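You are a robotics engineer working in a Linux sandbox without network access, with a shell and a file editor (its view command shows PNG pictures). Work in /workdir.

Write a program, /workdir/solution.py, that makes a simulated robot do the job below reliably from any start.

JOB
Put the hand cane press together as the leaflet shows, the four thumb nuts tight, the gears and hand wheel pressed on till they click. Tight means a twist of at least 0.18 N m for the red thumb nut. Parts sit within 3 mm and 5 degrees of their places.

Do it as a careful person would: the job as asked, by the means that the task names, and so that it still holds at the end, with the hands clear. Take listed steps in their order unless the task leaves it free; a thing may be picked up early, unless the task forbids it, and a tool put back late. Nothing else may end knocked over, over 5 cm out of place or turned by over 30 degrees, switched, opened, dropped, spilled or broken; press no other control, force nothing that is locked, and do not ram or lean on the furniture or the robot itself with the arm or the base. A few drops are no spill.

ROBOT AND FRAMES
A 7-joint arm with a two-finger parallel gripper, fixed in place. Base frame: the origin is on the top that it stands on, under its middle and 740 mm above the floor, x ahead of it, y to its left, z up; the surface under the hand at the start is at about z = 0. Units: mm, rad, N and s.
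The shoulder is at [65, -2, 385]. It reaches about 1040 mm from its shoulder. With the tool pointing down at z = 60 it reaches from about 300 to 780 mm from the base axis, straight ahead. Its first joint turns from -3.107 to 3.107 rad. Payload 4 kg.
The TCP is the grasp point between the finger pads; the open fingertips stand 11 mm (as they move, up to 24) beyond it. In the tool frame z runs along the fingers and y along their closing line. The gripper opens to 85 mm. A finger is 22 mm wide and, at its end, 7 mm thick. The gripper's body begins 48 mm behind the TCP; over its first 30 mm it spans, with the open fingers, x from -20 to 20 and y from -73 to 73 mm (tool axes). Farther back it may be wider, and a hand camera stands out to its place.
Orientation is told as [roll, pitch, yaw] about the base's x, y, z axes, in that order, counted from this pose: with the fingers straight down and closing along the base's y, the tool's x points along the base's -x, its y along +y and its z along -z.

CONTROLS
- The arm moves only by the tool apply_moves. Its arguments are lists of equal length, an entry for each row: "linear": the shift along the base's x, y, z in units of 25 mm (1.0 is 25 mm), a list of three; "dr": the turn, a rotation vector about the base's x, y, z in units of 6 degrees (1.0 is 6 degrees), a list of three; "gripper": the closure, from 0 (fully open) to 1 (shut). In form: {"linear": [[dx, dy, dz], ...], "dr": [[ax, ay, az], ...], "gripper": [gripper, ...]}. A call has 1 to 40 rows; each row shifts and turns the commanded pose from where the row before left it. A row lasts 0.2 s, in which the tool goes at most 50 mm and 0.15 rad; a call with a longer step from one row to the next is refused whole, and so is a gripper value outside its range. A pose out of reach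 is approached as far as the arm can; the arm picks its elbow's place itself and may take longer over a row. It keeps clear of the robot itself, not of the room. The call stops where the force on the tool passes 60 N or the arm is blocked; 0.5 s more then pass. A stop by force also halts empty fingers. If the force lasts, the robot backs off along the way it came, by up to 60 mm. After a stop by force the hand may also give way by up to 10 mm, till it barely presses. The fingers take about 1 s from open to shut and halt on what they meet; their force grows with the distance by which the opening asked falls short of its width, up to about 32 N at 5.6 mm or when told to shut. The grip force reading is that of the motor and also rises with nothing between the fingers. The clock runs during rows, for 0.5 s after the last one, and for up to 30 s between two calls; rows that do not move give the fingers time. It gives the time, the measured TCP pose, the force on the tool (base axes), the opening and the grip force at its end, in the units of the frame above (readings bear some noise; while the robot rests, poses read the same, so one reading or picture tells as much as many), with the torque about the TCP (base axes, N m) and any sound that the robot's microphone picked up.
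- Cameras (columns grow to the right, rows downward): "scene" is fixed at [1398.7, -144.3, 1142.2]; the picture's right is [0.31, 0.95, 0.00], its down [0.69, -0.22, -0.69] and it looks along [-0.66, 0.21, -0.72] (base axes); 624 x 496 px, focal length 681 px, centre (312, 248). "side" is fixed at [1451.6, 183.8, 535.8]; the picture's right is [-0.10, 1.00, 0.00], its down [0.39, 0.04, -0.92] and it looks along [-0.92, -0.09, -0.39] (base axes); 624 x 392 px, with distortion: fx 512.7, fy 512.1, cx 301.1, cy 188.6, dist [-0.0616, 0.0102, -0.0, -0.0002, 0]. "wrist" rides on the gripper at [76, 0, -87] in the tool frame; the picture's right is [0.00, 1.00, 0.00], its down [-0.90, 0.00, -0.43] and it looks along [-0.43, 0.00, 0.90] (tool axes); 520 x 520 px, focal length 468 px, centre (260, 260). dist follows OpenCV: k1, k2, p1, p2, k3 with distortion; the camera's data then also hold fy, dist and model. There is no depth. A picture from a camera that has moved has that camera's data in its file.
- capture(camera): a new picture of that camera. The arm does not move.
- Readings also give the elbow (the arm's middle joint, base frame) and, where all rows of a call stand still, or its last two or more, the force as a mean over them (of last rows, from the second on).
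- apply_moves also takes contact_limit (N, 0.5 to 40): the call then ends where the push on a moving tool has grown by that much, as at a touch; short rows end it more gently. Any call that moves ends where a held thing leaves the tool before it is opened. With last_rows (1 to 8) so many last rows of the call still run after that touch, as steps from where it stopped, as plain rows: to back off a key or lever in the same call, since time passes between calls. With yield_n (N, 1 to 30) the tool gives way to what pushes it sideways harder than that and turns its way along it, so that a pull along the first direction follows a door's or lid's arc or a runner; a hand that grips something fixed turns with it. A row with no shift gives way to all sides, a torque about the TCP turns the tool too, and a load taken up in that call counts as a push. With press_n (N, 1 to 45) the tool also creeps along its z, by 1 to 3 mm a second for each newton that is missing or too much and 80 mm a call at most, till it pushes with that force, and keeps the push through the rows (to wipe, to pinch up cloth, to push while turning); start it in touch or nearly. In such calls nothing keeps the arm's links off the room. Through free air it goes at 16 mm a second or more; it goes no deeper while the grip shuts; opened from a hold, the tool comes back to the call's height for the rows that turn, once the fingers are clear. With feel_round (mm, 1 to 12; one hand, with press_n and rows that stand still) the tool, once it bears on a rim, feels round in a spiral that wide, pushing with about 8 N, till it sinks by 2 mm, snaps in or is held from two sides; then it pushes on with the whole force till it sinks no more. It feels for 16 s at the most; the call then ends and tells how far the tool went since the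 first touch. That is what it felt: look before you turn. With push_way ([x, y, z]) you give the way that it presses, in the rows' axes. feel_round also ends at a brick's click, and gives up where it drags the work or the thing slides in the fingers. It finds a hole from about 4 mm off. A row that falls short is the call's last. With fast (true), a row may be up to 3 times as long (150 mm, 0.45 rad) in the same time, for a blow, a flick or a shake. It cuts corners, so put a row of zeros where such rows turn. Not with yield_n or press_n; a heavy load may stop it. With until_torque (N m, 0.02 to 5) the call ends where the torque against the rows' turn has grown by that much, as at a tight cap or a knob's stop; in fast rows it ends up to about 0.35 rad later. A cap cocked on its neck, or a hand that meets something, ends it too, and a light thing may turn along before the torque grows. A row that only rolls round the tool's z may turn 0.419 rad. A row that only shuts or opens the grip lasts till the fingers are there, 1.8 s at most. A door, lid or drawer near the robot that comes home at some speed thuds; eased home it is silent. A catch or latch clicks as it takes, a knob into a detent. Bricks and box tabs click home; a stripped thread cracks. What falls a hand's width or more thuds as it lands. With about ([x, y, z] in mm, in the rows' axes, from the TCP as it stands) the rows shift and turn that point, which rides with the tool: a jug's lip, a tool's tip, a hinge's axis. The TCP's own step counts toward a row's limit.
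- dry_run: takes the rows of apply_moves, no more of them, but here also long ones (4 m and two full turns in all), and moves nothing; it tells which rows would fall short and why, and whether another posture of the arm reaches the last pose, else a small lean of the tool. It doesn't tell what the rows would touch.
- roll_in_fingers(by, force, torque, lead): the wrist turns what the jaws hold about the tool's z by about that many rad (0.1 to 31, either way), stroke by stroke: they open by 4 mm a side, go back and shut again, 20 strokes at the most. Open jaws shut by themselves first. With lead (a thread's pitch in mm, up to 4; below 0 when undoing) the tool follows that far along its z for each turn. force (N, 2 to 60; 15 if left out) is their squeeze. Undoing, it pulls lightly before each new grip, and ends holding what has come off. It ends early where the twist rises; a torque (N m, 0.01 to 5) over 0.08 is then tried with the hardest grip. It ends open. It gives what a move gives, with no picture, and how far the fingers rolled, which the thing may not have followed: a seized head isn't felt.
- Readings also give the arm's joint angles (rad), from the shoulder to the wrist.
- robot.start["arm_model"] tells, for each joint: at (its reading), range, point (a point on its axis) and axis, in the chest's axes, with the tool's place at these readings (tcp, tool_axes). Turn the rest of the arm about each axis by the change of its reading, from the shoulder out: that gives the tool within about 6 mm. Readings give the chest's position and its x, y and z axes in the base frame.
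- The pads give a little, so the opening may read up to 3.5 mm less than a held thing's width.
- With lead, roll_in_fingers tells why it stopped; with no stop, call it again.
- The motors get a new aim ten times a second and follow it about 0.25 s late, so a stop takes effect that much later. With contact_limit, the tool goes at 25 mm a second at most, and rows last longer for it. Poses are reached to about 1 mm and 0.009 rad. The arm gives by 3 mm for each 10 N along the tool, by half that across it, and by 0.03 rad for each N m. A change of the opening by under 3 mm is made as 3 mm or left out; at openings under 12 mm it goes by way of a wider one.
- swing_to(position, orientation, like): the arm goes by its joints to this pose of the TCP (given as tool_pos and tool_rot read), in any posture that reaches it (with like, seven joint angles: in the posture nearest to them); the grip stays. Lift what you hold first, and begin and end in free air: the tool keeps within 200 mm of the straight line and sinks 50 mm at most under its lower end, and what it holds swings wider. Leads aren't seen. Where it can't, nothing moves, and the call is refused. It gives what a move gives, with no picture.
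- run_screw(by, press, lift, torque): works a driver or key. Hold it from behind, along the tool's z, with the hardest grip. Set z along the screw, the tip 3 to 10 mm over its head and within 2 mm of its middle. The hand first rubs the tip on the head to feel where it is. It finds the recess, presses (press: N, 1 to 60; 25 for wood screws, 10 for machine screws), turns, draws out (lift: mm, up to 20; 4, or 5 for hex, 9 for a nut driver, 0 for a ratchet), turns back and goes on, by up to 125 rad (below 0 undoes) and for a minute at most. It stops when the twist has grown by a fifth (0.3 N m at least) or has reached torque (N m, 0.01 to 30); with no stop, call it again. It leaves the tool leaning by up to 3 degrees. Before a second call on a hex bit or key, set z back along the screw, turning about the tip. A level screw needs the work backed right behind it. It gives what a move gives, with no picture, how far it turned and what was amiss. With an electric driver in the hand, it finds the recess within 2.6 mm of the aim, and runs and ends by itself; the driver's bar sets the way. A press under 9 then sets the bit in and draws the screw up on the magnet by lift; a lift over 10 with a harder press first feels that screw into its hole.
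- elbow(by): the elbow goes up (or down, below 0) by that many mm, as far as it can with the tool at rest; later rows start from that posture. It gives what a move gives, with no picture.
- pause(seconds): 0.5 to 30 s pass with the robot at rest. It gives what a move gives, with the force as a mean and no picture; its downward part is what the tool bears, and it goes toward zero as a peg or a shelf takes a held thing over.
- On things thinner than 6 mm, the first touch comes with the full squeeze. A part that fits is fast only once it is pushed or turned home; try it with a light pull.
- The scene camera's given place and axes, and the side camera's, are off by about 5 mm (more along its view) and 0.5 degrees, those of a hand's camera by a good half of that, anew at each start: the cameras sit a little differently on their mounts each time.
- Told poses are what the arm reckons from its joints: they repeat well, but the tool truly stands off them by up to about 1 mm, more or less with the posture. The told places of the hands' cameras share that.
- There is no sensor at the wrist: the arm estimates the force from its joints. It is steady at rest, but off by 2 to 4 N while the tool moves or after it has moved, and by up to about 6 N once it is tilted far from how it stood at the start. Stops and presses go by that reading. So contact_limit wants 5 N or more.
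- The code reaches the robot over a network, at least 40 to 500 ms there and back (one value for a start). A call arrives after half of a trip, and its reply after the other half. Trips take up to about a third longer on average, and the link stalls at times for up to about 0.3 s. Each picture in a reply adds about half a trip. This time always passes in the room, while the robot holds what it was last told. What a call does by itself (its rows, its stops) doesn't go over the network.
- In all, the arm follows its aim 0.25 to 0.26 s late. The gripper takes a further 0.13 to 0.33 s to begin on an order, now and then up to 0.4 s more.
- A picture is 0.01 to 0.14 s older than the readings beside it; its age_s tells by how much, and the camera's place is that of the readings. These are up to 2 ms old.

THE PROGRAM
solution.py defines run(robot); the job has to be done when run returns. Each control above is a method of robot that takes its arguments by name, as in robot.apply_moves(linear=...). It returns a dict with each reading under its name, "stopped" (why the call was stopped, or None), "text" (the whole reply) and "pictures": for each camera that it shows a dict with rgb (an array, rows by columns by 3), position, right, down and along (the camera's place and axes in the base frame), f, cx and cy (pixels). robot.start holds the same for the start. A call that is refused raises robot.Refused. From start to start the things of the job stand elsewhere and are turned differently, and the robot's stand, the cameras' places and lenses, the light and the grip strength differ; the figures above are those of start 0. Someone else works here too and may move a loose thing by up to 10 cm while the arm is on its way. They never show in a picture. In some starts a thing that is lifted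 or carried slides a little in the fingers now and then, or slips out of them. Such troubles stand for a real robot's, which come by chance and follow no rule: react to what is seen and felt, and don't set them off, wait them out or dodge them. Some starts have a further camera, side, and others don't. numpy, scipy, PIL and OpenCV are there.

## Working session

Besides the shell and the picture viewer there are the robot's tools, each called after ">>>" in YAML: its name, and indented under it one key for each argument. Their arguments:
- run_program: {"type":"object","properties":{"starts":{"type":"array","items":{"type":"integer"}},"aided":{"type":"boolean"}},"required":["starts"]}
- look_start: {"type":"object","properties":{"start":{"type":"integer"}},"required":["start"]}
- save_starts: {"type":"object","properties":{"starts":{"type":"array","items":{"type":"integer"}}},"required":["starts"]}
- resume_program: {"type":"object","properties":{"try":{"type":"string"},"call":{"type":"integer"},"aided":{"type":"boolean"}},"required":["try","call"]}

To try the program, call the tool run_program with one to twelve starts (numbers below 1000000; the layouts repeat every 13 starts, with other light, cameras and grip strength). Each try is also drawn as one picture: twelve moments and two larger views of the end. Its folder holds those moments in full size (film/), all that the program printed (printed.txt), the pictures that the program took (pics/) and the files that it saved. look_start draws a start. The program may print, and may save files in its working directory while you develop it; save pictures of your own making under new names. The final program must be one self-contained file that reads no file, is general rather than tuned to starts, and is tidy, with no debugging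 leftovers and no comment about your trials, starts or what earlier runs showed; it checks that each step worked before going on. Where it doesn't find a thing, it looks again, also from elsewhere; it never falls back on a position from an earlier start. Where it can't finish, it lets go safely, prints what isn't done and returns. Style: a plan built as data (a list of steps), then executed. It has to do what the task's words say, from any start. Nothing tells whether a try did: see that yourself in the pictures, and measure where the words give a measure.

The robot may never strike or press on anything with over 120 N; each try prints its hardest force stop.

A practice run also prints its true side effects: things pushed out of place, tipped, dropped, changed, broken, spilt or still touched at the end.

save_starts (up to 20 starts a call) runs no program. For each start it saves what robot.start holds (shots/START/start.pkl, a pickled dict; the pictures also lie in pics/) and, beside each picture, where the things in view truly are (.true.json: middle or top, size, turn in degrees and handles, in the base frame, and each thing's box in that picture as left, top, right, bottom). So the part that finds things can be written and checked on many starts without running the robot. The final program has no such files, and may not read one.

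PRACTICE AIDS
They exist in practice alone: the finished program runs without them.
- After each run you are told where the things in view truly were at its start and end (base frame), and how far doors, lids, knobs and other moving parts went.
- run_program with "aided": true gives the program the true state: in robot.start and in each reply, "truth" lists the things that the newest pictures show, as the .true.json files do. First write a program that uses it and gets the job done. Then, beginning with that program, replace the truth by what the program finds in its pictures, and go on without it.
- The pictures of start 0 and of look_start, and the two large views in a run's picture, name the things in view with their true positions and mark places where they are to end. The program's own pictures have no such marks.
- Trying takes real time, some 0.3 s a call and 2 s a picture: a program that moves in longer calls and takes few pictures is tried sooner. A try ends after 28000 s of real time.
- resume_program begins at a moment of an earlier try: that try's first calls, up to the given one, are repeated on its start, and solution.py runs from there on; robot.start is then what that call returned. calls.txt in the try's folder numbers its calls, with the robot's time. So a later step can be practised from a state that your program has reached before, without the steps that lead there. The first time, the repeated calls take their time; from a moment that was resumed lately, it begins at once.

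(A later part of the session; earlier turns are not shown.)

```bash
cd /workdir && ls -la . src dev data | head -120 && cat src/a_geom.py
```

```text
.:
total 48
drwxr-xr-x 10 agent agent 4096 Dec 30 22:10 .
drwxr-xr-x 22 root  root  4096 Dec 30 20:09 ..
drwxr-xr-x  2 agent agent 4096 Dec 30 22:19 data
drwxr-xr-x  3 agent agent 4096 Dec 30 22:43 dev
drwxr-xr-x  2 agent agent 4096 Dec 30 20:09 pics
drwxr-xr-x 21 agent agent 4096 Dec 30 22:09 runs
drwxr-xr-x 14 agent agent 4096 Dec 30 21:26 shots
-rw-r--r--  1 agent agent 2799 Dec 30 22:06 solution.py
drwxr-xr-x  3 agent agent 4096 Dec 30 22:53 src
drwxr-xr-x  3 agent agent 4096 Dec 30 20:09 start0
drwxr-xr-x  2 agent agent 4096 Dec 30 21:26 v

data:
total 191848
drwxr-xr-x  2 agent agent     4096 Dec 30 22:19 .
drwxr-xr-x 10 agent agent     4096 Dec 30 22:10 ..
-rw-r--r--  1 agent agent 17108873 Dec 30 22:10 L0.pkl
-rw-r--r--  1 agent agent 15483496 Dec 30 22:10 L1.pkl
-rw-r--r--  1 agent agent 17108915 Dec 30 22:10 L10.pkl
-rw-r--r--  1 agent agent 17108876 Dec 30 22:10 L12.pkl
-rw-r--r--  1 agent agent 17109030 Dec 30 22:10 L2.pkl
-rw-r--r--  1 agent agent 15483338 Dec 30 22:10 L3.pkl
-rw-r--r--  1 agent agent 16296148 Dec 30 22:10 L4.pkl
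-rw-r--r--  1 agent agent 16296088 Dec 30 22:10 L5.pkl
-rw-r--r--  1 agent agent 17108791 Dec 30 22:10 L6.pkl
-rw-r--r--  1 agent agent 15483386 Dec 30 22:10 L7.pkl
-rw-r--r--  1 agent agent 15483402 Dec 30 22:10 L8.pkl
-rw-r--r--  1 agent agent 16296387 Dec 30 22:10 L9.pkl
-rw-r--r--  1 agent agent     3925 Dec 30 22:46 found0.pkl
-rw-r--r--  1 agent agent     3925 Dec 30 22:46 found1.pkl
-rw-r--r--  1 agent agent     3925 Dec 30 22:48 found10.pkl
-rw-r--r--  1 agent agent     3925 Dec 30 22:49 found12.pkl
-rw-r--r--  1 agent agent     3925 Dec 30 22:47 found2.pkl
-rw-r--r--  1 agent agent     3925 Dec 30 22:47 found3.pkl
-rw-r--r--  1 agent agent     3925 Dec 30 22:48 found4.pkl
-rw-r--r--  1 agent agent     3925 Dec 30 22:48 found5.pkl
-rw-r--r--  1 agent agent     3925 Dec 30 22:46 found6.pkl
-rw-r--r--  1 agent agent     3925 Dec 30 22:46 found7.pkl
-rw-r--r--  1 agent agent     3925 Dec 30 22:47 found8.pkl
-rw-r--r--  1 agent agent     3925 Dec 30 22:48 found9.pkl
-rw-r--r--  1 agent agent     4010 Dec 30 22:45 mounts.pkl

dev:
total 108
drwxr-xr-x  3 agent agent 4096 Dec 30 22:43 .
drwxr-xr-x 10 agent agent 4096 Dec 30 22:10 ..
drwxr-xr-x  2 agent agent 4096 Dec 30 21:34 __pycache__
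-rw-r--r--  1 agent agent 3038 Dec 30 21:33 base.py
-rw-r--r--  1 agent agent 1095 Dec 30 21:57 hand.py
-rw-r--r--  1 agent agent 3503 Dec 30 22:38 joint.py
-rw-r--r--  1 agent agent 3323 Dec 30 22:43 joint2.py
-rw-r--r--  1 agent agent 3231 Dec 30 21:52 m1.py
-rw-r--r--  1 agent agent 2973 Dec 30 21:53 m1b.py
-rw-r--r--  1 agent agent 2512 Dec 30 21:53 m2.py
-rw-r--r--  1 agent agent 2464 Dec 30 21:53 m2b.py
-rw-r--r--  1 agent agent 5278 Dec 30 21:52 measure.py
-rw-r--r--  1 agent agent 1120 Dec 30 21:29 mont.py
-rw-r--r--  1 agent agent  133 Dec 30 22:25 par.sh
-rw-r--r--  1 agent agent  597 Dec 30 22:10 sheet.py
-rw-r--r--  1 agent agent  432 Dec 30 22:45 t_cal.py
-rw-r--r--  1 agent agent  684 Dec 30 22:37 t_close.py
-rw-r--r--  1 agent agent 2309 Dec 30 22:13 t_col.py
-rw-r--r--  1 agent agent  488 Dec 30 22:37 t_foc.py
-rw-r--r--  1 agent agent 2131 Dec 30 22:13 t_meas.py
-rw-r--r--  1 agent agent  849 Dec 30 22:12 t_ortho.py
-rw-r--r--  1 agent agent  557 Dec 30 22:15 t_scene.py
-rw-r--r--  1 agent agent  912 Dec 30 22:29 t_seed.py
-rw-r--r--  1 agent agent  493 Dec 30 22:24 t_show.py
-rw-r--r--  1 agent agent 1824 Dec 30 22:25 t_survey.py
-rw-r--r--  1 agent agent 1361 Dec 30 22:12 vis.py

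src:
total 68
drwxr-xr-x  3 agent agent  4096 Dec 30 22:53 .
drwxr-xr-x 10 agent agent  4096 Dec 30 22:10 ..
drwxr-xr-x  2 agent agent  4096 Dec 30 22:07 __pycache__
-rw-r--r--  1 agent agent  8943 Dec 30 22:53 a_geom.py
-rw-r--r--  1 agent agent  6471 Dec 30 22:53 b_parts.py
-rw-r--r--  1 agent agent 20187 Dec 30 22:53 c_vision.py
-rw-r--r--  1 agent agent  7899 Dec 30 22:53 d_arm.py
-rw-r--r--  1 agent agent  5885 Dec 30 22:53 e_world.py
import functools
import itertools
import math
from typing import NamedTuple

import cv2
import numpy as np
from scipy.spatial.transform import Rotation

# ------------------------------------------------------------------ geometry
# Poses are 4x4 matrices, lengths are mm, angles are rad.

X, Y, Z = np.eye(3)
RAD = math.pi / 180
norm = np.linalg.norm


def unit(v):
    return np.asarray(v, float) / norm(v)


def pose(place=(0, 0, 0), turn=None):
    T = np.eye(4)
    T[:3, 3] = place
    if turn is not None:
        T[:3, :3] = turn
    return T


def shift(x=0.0, y=0.0, z=0.0):
    return pose((x, y, z))


def spin(axis, angle=1.0):
    return pose(turn=Rotation.from_rotvec(np.asarray(axis, float) * angle).as_matrix())


def inverse(T):
    return pose(-T[:3, :3].T @ T[:3, 3], T[:3, :3].T)


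def carry(T, points):
    return np.asarray(points, float) @ T[:3, :3].T + T[:3, 3]


def turn_between(A, B):
    """The rotation vector, in base axes, that turns pose A as pose B."""
    return Rotation.from_matrix(B[:3, :3] @ A[:3, :3].T).as_rotvec()


def nudge(T, step):
    """T shifted by step[:3] and turned about its origin by step[3:], both in its own axes."""
    return T @ shift(*step[:3]) @ spin(step[3:6])


def offset(A, B):
    """The step that nudges A onto B."""
    D = inverse(A) @ B
    return np.r_[D[:3, 3], Rotation.from_matrix(D[:3, :3]).as_rotvec()]


def blend(A, B, share):
    return pose(A[:3, 3] + share * (B[:3, 3] - A[:3, 3]), (spin(turn_between(A, B), share) @ A)[:3, :3])


def wrap(angle):
    return (angle + math.pi) % (2 * math.pi) - math.pi


def tip_onto(a, b):
    """The least turn that takes direction a onto direction b."""
    axis = np.cross(a, b)
    if norm(axis) < 1e-9:
        return np.eye(4) if a @ b > 0 else spin(unit(np.cross(a, X if abs(a[0]) < 0.9 else Y)), math.pi)
    return spin(unit(axis), math.atan2(norm(axis), a @ b))


def turned_at(point, turn):
    """A turn about the origin, made about a point instead."""
    return pose(point) @ turn @ pose(-np.asarray(point, float))


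def ramp(value, zero, one):
    return np.clip((value - zero) / (one - zero), 0, 1)


def arc(u, v, radius, first, last, count):
    angles = np.linspace(first, last, count)
    return [(u + radius * math.cos(a), v + radius * math.sin(a)) for a in angles]


def circle(radius, u=0.0, v=0.0, count=24):
    return arc(u, v, radius, 0, 2 * math.pi, count + 1)[:-1]


def oblong(u0, u1, v0, v1):
    return [(u0, v0), (u1, v0), (u1, v1), (u0, v1)]


def rounded(half_u, half_v, radius):
    corners = enumerate([(1, 1), (-1, 1), (-1, -1), (1, -1)])
    return [p for k, (s, t) in corners
            for p in arc(s * (half_u - radius), t * (half_v - radius), radius, k * math.pi / 2, (k + 1) * math.pi / 2, 5)]


class Prism:
    """An outline, perhaps with holes, drawn out along the x, y or z axis."""

    def __init__(self, axis, low, high, outline, holes=(), drawn=True):
        self.order = {"x": [1, 2, 0], "y": [2, 0, 1], "z": [0, 1, 2]}[axis]
        self.low, self.high = min(low, high), max(low, high)
        self.drawn = drawn
        self.loops = []
        for k, loop in enumerate([outline, *holes]):
            loop = np.array(loop, float)
            ahead = np.roll(loop, -1, 0)
            leftward = np.sum(loop[:, 0] * ahead[:, 1] - loop[:, 1] * ahead[:, 0]) > 0
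            self.loops.append(loop if leftward == (k == 0) else loop[::-1])
        self.a = np.vstack(self.loops)
        self.d = np.vstack([np.roll(loop, -1, 0) - loop for loop in self.loops])
        self.least = np.r_[self.a.min(0), self.low]
        self.most = np.r_[self.a.max(0), self.high]

    def edges(self):
        """Rows of (one end, other end, normal of one face, normal of the other face)."""
        rows = []
        for loop in self.loops:
            along = np.roll(loop, -1, 0) - loop
            out = np.c_[along[:, 1], -along[:, 0], np.zeros(len(loop))] / norm(along, axis=1)[:, None]
            for k, corner in enumerate(loop):
                for w, cap in ((self.low, -Z), (self.high, Z)):
                    rows.append([np.r_[corner, w], np.r_[corner + along[k], w], out[k], cap])
                rows.append([np.r_[corner, self.low], np.r_[corner, self.high], out[k], out[k - 1]])
        return np.array(rows)[:, :, np.argsort(self.order)]

    def covers(self, flat):
        u, v = flat[:, :1] - self.a[:, 0], flat[:, 1:2] - self.a[:, 1]
        spans = (v < 0) != (v < self.d[:, 1])
        left = (u * self.d[:, 1] - v * self.d[:, 0]) * self.d[:, 1] < 0
        return (spans & left).sum(1) % 2 == 1

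    def contains(self, points):
        p = points[:, self.order]
        inside = ((p > self.least) & (p < self.most)).all(1)
        inside[inside] = self.covers(p[inside])
        return inside

    def blocks(self, points, eye):
        """Which lines from the points to the eye pass through the prism."""
        start = points[:, self.order]
        way = eye[self.order] - start + 1e-9
        t0, t1 = (self.least - start) / way, (self.most - start) / way
        enter = np.maximum(np.minimum(t0, t1).max(1), 0)
        leave = np.minimum(np.maximum(t0, t1).min(1), 1)
        hit = enter < leave
        k = np.flatnonzero(hit)
        if len(k) and len(self.a) > 4:
            p = start[k, :2] + way[k, :2] * (enter[k, None] + 1e-7)
            e = way[k, :2] * (leave[k] - enter[k])[:, None]
            u, v = self.a[:, 0] - p[:, :1], self.a[:, 1] - p[:, 1:]
            det = e[:, :1] * self.d[:, 1] - e[:, 1:] * self.d[:, 0] + 1e-12
            s = (u * self.d[:, 1] - v * self.d[:, 0]) / det
            t = (u * e[:, 1:] - v * e[:, :1]) / det
            hit[k] = ((s > 0) & (s < 1) & (t >= 0) & (t < 1)).any(1) | self.covers(p)
        return hit

    def distance(self, points, cap):
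        """How far the nearest point is from the prism (below 0 inside), or cap if that is less."""
        p = points[:, self.order]
        p = p[((p > self.least - cap) & (p < self.most + cap)).all(1)]
        if not len(p):
            return cap
        r = p[:, None, :2] - self.a
        t = np.clip((r * self.d).sum(2) / (self.d ** 2).sum(1), 0, 1)
        side = norm(r - t[..., None] * self.d, axis=2).min(1) * np.where(self.covers(p), -1, 1)
        end = np.maximum(self.low - p[:, 2], p[:, 2] - self.high)
        far = np.hypot(np.maximum(side, 0), np.maximum(end, 0)) + np.minimum(np.maximum(side, end), 0)
        return min(cap, far.min())


def box(x0, x1, y0, y1, z0, z1, drawn=True):
    return Prism("z", z0, z1, oblong(x0, x1, y0, y1), drawn=drawn)


def rod(axis, low, high, radius, u=0.0, v=0.0, bore=0.0, count=24, drawn=True):
    holes = [circle(bore, u, v)] if bore else []
    return Prism(axis, low, high, circle(radius, u, v, count), holes, drawn)


class Shape:
    """A solid made of prisms, with points strung along its edges."""

    def __init__(self, prisms, spacing=2.0):
        self.prisms = prisms
        self.edges = np.vstack([p.edges() for p in prisms if p.drawn])
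        length = norm(self.edges[:, 1] - self.edges[:, 0], axis=1)
        counts = np.maximum(1, np.round(length / spacing)).astype(int)
        self.index = np.repeat(np.arange(len(counts)), counts)
        self.share = np.concatenate([(np.arange(n) + 0.5) / n for n in counts])[:, None]
        ends = self.edges[self.index]
        self.points = ends[:, 0] + self.share * (ends[:, 1] - ends[:, 0])
        self.tangents = (ends[:, 1] - ends[:, 0]) / length[self.index, None]
        self.faces = ends[:, 2:]
        self.sharp = (ends[:, 2] * ends[:, 3]).sum(1) < 0.85
        self.lifted = self.points + 0.15 * self.faces.sum(1)
        self.corners = np.unique(np.vstack([p.edges()[:, 0] for p in prisms]).round(2), axis=0)
        self.middle = (self.corners.min(0) + self.corners.max(0)) / 2
        self.radius = norm(self.corners - self.middle, axis=1).max()

    def filling(self):
        """Some points spread through the solid."""
        points = np.random.default_rng(0).uniform(self.corners.min(0), self.corners.max(0), (6000, 3))
        return points[np.any([prism.contains(points) for prism in self.prisms], 0)][:60]

    def blocks(self, points, eye):
        hit = np.zeros(len(points), bool)
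        for prism in self.prisms:
            hit |= prism.blocks(points, eye)
        return hit

    def seen_from(self, eye):
        """The edge points that show from a place in the shape's own axes, and which are on its outline."""
        facing = ((eye - self.points)[:, None] * self.faces).sum(2) > 0
        outline = facing[:, 0] != facing[:, 1]
        k = np.flatnonzero(outline | (self.sharp & facing[:, 0]))
        k = k[~self.blocks(self.lifted[k], eye)]
        return k, outline[k]

    def distance(self, points, cap):
        points = points[norm(points - self.middle, axis=1) < self.radius + cap]
        return min([p.distance(points, cap) for p in self.prisms]) if len(points) else cap
```

```bash
cd /workdir && cat src/b_parts.py && cat src/d_arm.py
```

```text
from a_geom import *  # part

# --------------------------------------------------------------------- parts
# Each part is modelled in the axes that it has in the finished press: x along
# the rollers toward the hand wheel, -y toward the red label, z up.

POST_X, STUD_Y = 64.0, 27.0
BASE_TOP, SLOT_FLOOR, POST_TOP, STUD_TOP = 15.8, 64.0, 168.7, 190.0
BOARD_TOP, BOARD_HALF = 8.0, np.array([130.0, 160.0])
TEETH = 20
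SIDES = (1, -1)


def frame_shape():
    prisms = [box(-94.6, 94.6, -84.6, 84.6, 4.8, BASE_TOP), box(-45.3, 45.3, -82.6, -69.7, BASE_TOP, BASE_TOP + 0.1)]
    for s in SIDES:
        inner, outer = s * (POST_X - 6.7), s * (POST_X + 6.7)
        wall = [(-59.8, BASE_TOP), (59.8, BASE_TOP), (38.9, SLOT_FLOOR), (-38.9, SLOT_FLOOR)]
        prisms += [Prism("x", inner, outer, wall), box(-44.5, 44.5, s * 54.1, s * 58.9, BASE_TOP, 22.2)]
        for t in SIDES:
            prisms.append(box(inner, outer, t * 15.35, t * 38.7, SLOT_FLOOR, POST_TOP))
            prisms.append(rod("z", POST_TOP, STUD_TOP - 0.9, 2.75, s * POST_X, t * STUD_Y, count=16))
    return Shape(prisms, 3)


def bearing_shape(height, notch_below, notch_above):
    def outline(half):
        below = arc(0, 0, 7.6, math.pi, 0, 9) if notch_below else []
        above = arc(0, height, 7.6, 0, -math.pi, 9) if notch_above else []
        return [(-half, 0), *below, (half, 0), (half, height), *above, (-half, height)]

    flanges = [Prism("x", s * 7.7, s * 10.9, outline(18.85)) for s in SIDES]
    return Shape([Prism("x", -7.7, 7.7, outline(14.4)), *flanges], 1.5)


def pan_shape():
    rim = Prism("z", 22, 22.8, rounded(50.35, 51.4, 4), [rounded(48.8, 49.9, 3)])
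    wall = [Prism("z", low, low + 7, rounded(out, out + 1, 3), [rounded(out - 1, out, 2)], drawn=False)
            for low, out in ((0, 47.6), (7, 48.7), (14, 49.8))]
    handles = [box(-10.4, 10.4, s * 51.6, s * 67.5, 12.2, 23) for s in SIDES]
    return Shape([rim, box(-45.7, 45.7, -46.7, 46.7, 3.1, 3.2), *wall, *handles], 3)


def sieve_shape():
    tabs = [box(-10.7, 10.7, s * 44, s * 50.3, 8, 20) for s in SIDES]
    return Shape([box(-50.9, 50.9, -51.8, 51.8, 6.5, 8), box(-47, 47, -47.6, 47.6, 0, 6.5),
                  box(-42.1, 42.1, -40, 40, 8, 8.1), *tabs], 3)


def roller_shape(end):
    return Shape([rod("x", -51.1, 51.1, 21.7, count=36), rod("x", -77.3, -51.1, 6.9),
                  rod("x", 51.1, end, 6.9), rod("x", 77.5, 80.7, 10.3)], 2.5)


def gear_shape():
    flank = ((20.8, -1.9), (24.5, -1), (24.5, 1), (20.8, 1.9))
    outline = [(r * math.sin(a + w / r), r * math.cos(a + w / r))
               for a in np.arange(TEETH) * 2 * math.pi / TEETH for r, w in flank]
    return Shape([Prism("x", -6, 6, outline, [circle(7.2)])], 2.5)


def wheel_shape():
    rim = Prism("x", -5.8, 5.8, circle(57.6, count=48), [circle(47.9, count=48)])
    spokes = [rod(axis, s * 15.5, s * 48.2, 4.5, count=12) for axis in "yz" for s in SIDES]
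    return Shape([rim, rod("x", -10.3, 9.7, 15.8, bore=7.15), rod("x", 9.7, 28.6, 7.4, 0, 49.7), *spokes], 3)


def leaflet_shape():
    sheet = Prism("x", -219, 219, [(0, 0), (3, 0), (158, 270), (156, 271)])
    return Shape([sheet, box(-219, 219, 3, 194, 0, 1.5, drawn=False)], 8)


def half_turns(*axes, at=(0, 0, 0)):
    return [np.eye(4)] + [turned_at(at, spin(axis, math.pi)) for axis in axes]


def round_about(axis, count):
    return [spin(axis, k * 2 * math.pi / count) for k in range(count)]


class Kind:
    """A sort of thing: its shape and colour, the turns that map it onto itself, and how it can lie.

    ups are its own directions that may point up, and tilts the slopes it may take on a board's edge.
    """

    def __init__(self, name, shape, colour, twins=None, ups=(Z,), tilts=(), yaws=36):
        self.name, self.shape, self.colour = name, shape, colour
        self.twins = np.array(twins or [np.eye(4)])
        self.ups, self.tilts, self.yaws = ups, [tilt * RAD for tilt in tilts], yaws

    def rests(self):
        """The ways it can lie on a level top, each told once."""
        rests = []
        for up, turn in itertools.product(self.ups, round_about(Z, self.yaws)):
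            rest = turn @ tip_onto(up, Z)
            if all(self.turn_apart(rest, other) > 0.02 for other in rests):
                rests.append(rest)
        return rests

    def turn_apart(self, A, B):
        traces = np.einsum("ij,kij->k", A[:3, :3].T @ B[:3, :3], self.twins[:, :3, :3])
        return math.acos(np.clip((traces.max() - 1) / 2, -1, 1))


BOARD = Kind("board", Shape([box(-130, 130, -160, 160, 0, BOARD_TOP)], 6), "wood", half_turns(Z), yaws=72)
LEAFLET = Kind("leaflet", leaflet_shape(), "print", yaws=90)
FRAME = Kind("frame", frame_shape(), "green", yaws=60)
PAN = Kind("juice pan", pan_shape(), "steel", half_turns(Z), tilts=(7,))
SIEVE = Kind("pulp sieve", sieve_shape(), "steel", half_turns(Z), tilts=(7,))
BRONZE = Kind("bronze bearing", bearing_shape(20, False, True), "brass", half_turns(Z), (Z, X, Y, -Z), (14, 28), 24)
WHITE = Kind("white spacer bearing", bearing_shape(46, True, True), "white", half_turns(X, Y, Z, at=(0, 0, 23)),
             (Z, X, Y), (12, 24), 24)
BLACK = Kind("black pressure bearing", bearing_shape(37, True, False), "black", half_turns(Z), (Z, X, Y, -Z), (12, 24), 24)
YOKE = Kind("yoke", Shape([Prism("z", 0.2, 10.8, oblong(-10.8, 10.8, -39.8, 39.8), [circle(3.7, 0, s * STUD_Y) for s in SIDES])]),
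            "green", half_turns(X, Y, Z, at=(0, 0, 5.5)), (Z, X), (11, 25))
NUT = Kind("thumb nut", Shape([rod("z", 4.7, 15, 12.15, bore=3), rod("z", 0, 4.7, 7)], 1.5), "red",
           round_about(Z, 72), (Z, -Z, X, unit([1, 0, 1])), (17, 34, 50), 12)
GROOVED = Kind("grooved roller", roller_shape(92.4), "steel", round_about(X, 72), yaws=72)
FLUTED = Kind("fluted roller", roller_shape(113.8), "steel", round_about(X, 72), yaws=72)
GEAR_TWINS = [a @ b for a in round_about(X, TEETH) for b in half_turns(Z)]
GEAR_UPS = (Z, carry(spin(X, math.pi / TEETH), Z), X)
BRASS_GEAR = Kind("brass gear", gear_shape(), "brass", GEAR_TWINS, GEAR_UPS, (12,))
BLACK_GEAR = Kind("black gear", gear_shape(), "black", GEAR_TWINS, GEAR_UPS, (12,))
WHEEL = Kind("hand wheel", wheel_shape(), "red", ups=(Z, X), yaws=48)
GEAR_RACK = Kind("gear rack", Shape([box(-12, 12, -24, 24, BOARD_TOP, 18)], 3), "wood")
WHEEL_RACK = Kind("wheel rack", Shape([box(-12, 12, -45.5, 45.5, BOARD_TOP, 25.5)], 3), "wood")
RACKS = {BRASS_GEAR: GEAR_RACK, BLACK_GEAR: GEAR_RACK, WHEEL: WHEEL_RACK}
from c_vision import *  # part

# ----------------------------------------------------------------------- arm

OPEN_GAP = 85.0
TOOL_DOWN = np.diag([-1.0, 1.0, -1.0])


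def fingertip(gap):
    """How far the fingertips stand beyond the TCP at an opening."""
    return math.sqrt(57 ** 2 - (gap / 2 - 5.2) ** 2) - 32.1


@functools.lru_cache(None)
def fingers(gap):
    """The two fingers at an opening, in tool axes."""
    half, tip, spread = gap / 2, fingertip(gap), gap / OPEN_GAP
    bend = np.array([62 + 7 * spread, -62 - 26 * spread])
    pad = [(half, tip), (half + 7, tip), (half + 14, tip - 9), (half + 14, tip - 36), (half, tip - 38)]
    link = [(half, tip - 38), (half + 14, tip - 36), (half + 31, tip - 42), bend, bend - (4, 8), (30, -98)]
    knuckle = [(half + 2, tip - 50), (half + 14, tip - 50), (19, -82), (7, -82)]
    prisms = [Prism("x", -width, width, [(s * y, z) for y, z in outline])
              for outline, width in ((pad, 11), (link, 14), (knuckle, 19.5)) for s in SIDES]
    return Kind("fingers", Shape(prisms, 4), "black")


PALM = Kind("palm, camera and wrist", Shape([
    box(-20, 20, -42, 42, -105, -48), rod("z", -260, -103, 39, count=12), rod("z", -355, -260, 52, count=12),
    box(-56, -30, -18, 18, -122, -84), box(33, 80, -47, 47, -170, -143),
    Prism("y", -14, 14, [(-83, 87), (-95, 62), (-118, 36), (-128, 36), (-119, 73), (-107, 99)])], 8), "black")


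class Trouble(Exception):
    """A step did not go as planned."""


class Slipped(Trouble):
    """The held thing left the fingers."""


class Posture(NamedTuple):
    spare: float
    bend: float
    roll: float
    elbow: np.ndarray
    wrist: np.ndarray


class Arm:
    """Moves the tool, and keeps both the pose asked for (aim) and the pose reached (now)."""

    def __init__(self, robot):
        self.robot = robot
        self.closure = 0.0
        self.heard = ""
        self.read(robot.start)
        self.aim = self.now
        model = robot.start["arm_model"]
        points = np.array(model["point"]) + robot.start["chest position"]
        self.shoulder = np.r_[points[0, :2], points[1, 2]]
        self.upper, self.lower = norm(points[3] - points[1]), norm(points[5] - points[3])
        self.hand_length = norm(np.subtract(model["tcp"], model["point"][5]))

    def read(self, reply):
        self.reply = reply
        self.now = pose(reply["tool_pos"], Rotation.from_euler("xyz", reply["tool_rot"]).as_matrix() @ TOOL_DOWN)
        self.force = np.array(reply["ft_force"])
        self.gap = reply["finger_gap"]
        return reply

    def posture(self, T):
        """The arm at a tool pose with its elbow up: reach to spare, bend and roll of the wrist, and so on."""
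        wrist = T[:3, 3] - self.hand_length * T[:3, 2]
        span = norm(wrist - self.shoulder)
        way = (wrist - self.shoulder) / span
        along = min(self.upper, (self.upper ** 2 - self.lower ** 2 + span ** 2) / (2 * span))
        side = unit([-way[1], way[0], 0])
        elbow = self.shoulder + along * way + math.sqrt(max(0, self.upper ** 2 - along ** 2)) * np.cross(way, side)
        forearm = unit(wrist - elbow)
        hinge = np.cross(forearm, T[:3, 2])
        bend = math.atan2(norm(hinge), forearm @ T[:3, 2])
        roll = math.atan2(hinge @ T[:3, 0], -hinge @ T[:3, 1])
        spare = min(self.upper + self.lower - span, span - 235, norm(wrist[:2] - self.shoulder[:2]) - 130)
        return Posture(spare, bend if hinge @ side > -0.35 * norm(hinge) else -bend, roll, elbow, wrist)

    def strain(self, T):
        """How awkward a tool pose is for the arm: 0 at ease, infinite out of reach."""
        spare, bend, roll = self.posture(T)[:3]
        if spare < 6 or not 0.15 < bend < 1.98:
            return math.inf
        return (max(0, 45 - spare) / 20 + max(0, 0.45 - bend) * 6 + max(0, bend - 1.75) * 5
                + max(0, abs(roll) - 2.5) * 4)

    def within_reach(self, T):
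        """The pose, drawn in toward the arm's column as far as the arm needs."""
        inward = unit((self.shoulder - self.posture(T).wrist) * (1, 1, 0))
        for _ in range(30):
            if norm(self.posture(T).wrist - self.shoulder) < self.upper + self.lower - 8:
                break
            T = pose(5 * inward) @ T
        return T

    def rows(self, poses):
        steps = list(zip([self.aim, *poses], poses))
        return {"linear": [((b[:3, 3] - a[:3, 3]) / 25).tolist() for a, b in steps],
                "dr": [(turn_between(a, b) / (6 * RAD)).tolist() for a, b in steps],
                "gripper": [self.closure] * len(steps)}

    def follow(self, poses, **options):
        """Runs through the poses; gives None, or why the robot stopped on the way."""
        for k in range(0, len(poses), 40):
            batch = poses[k:k + 40]
            start = self.aim
            stopped = self.read(self.robot.apply_moves(**self.rows(batch), **options))["stopped"]
            self.aim = batch[-1]
            if stopped and "row's line" in stopped:
                path = [start, *batch]
                self.aim = min((blend(a, b, s) for a, b in zip(path, path[1:]) for s in np.linspace(0, 1, 17)),
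                               key=lambda T: norm(T[:3, 3] - self.now[:3, 3]))
            elif stopped or "press_n" in options or "yield_n" in options:
                self.aim = self.now
            if stopped:
                return stopped
        return None

    def line(self, goal, pace=30.0, **options):
        """Goes straight to a pose, by so many mm a row at most."""
        return self.follow(in_steps([self.aim, goal], pace, ease=not options), **options)

    def set_gap(self, gap):
        self.closure = float(np.clip(1 - gap / OPEN_GAP, 0, 1))
        return self.follow([self.aim])

    def sweep(self, start, goal):
        """Poses round the arm's column from start to goal, turning the way that the last joint allows."""
        ends = [complex(*(T[:2, 3] - self.shoulder[:2])) for T in (start, goal)]
        swing = np.angle(ends[1]) - np.angle(ends[0])
        carried = spin(Z, swing) @ start
        lean = Rotation.from_matrix(tip_onto(carried[:3, 2], goal[:3, 2])[:3, :3]).as_rotvec()
        rest = inverse(spin(lean) @ carried) @ goal
        twist = math.atan2(rest[1, 0], rest[0, 0])
        ways = []
        for angle in (twist, twist - math.copysign(2 * math.pi, twist)):
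            poses = []
            for s in np.linspace(0, 1, 13):
                place = ((1 - s) * abs(ends[0]) + s * abs(ends[1])) * np.exp(1j * (np.angle(ends[0]) + s * swing))
                turn = spin(Z, (s - 1) * swing) @ spin(lean, s) @ carried @ spin(Z, s * angle)
                height = (1 - s) * start[2, 3] + s * goal[2, 3]
                poses.append(pose([place.real + self.shoulder[0], place.imag + self.shoulder[1], height], turn[:3, :3]))
            rolls = np.unwrap([self.posture(T).roll for T in poses])
            rolls += 2 * math.pi * round((self.reply["joint angles"][6] - rolls[0]) / (2 * math.pi))
            ways.append((abs(angle) + 100 * max(0, abs(rolls[-1]) - math.pi - 0.02), poses))
        return [self.within_reach(T) for T in min(ways, key=lambda way: way[0])[1]]


def in_steps(corners, pace, ease=True):
    """Rows along a chain of poses, each no longer than the robot takes; with ease, gentle at both ends."""
    lengths = [max(norm(b[:3, 3] - a[:3, 3]) / pace, norm(turn_between(a, b)) / 0.14, 1e-6)
               for a, b in zip(corners, corners[1:])]
    marks = np.r_[0, np.cumsum(lengths)]
    steps = np.ones(math.ceil(marks[-1]))
    if ease and marks[-1] > 0.4:
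        steps = np.r_[0.4, np.ones(max(0, math.ceil(marks[-1] - 0.8))), 0.4]
    places = np.interp(np.cumsum(steps) / steps.sum() * marks[-1], marks, np.arange(len(marks)))
    starts = np.minimum(places.astype(int), len(lengths) - 1)
    return [blend(corners[k], corners[k + 1], place - k) for k, place in zip(starts, places)]
```

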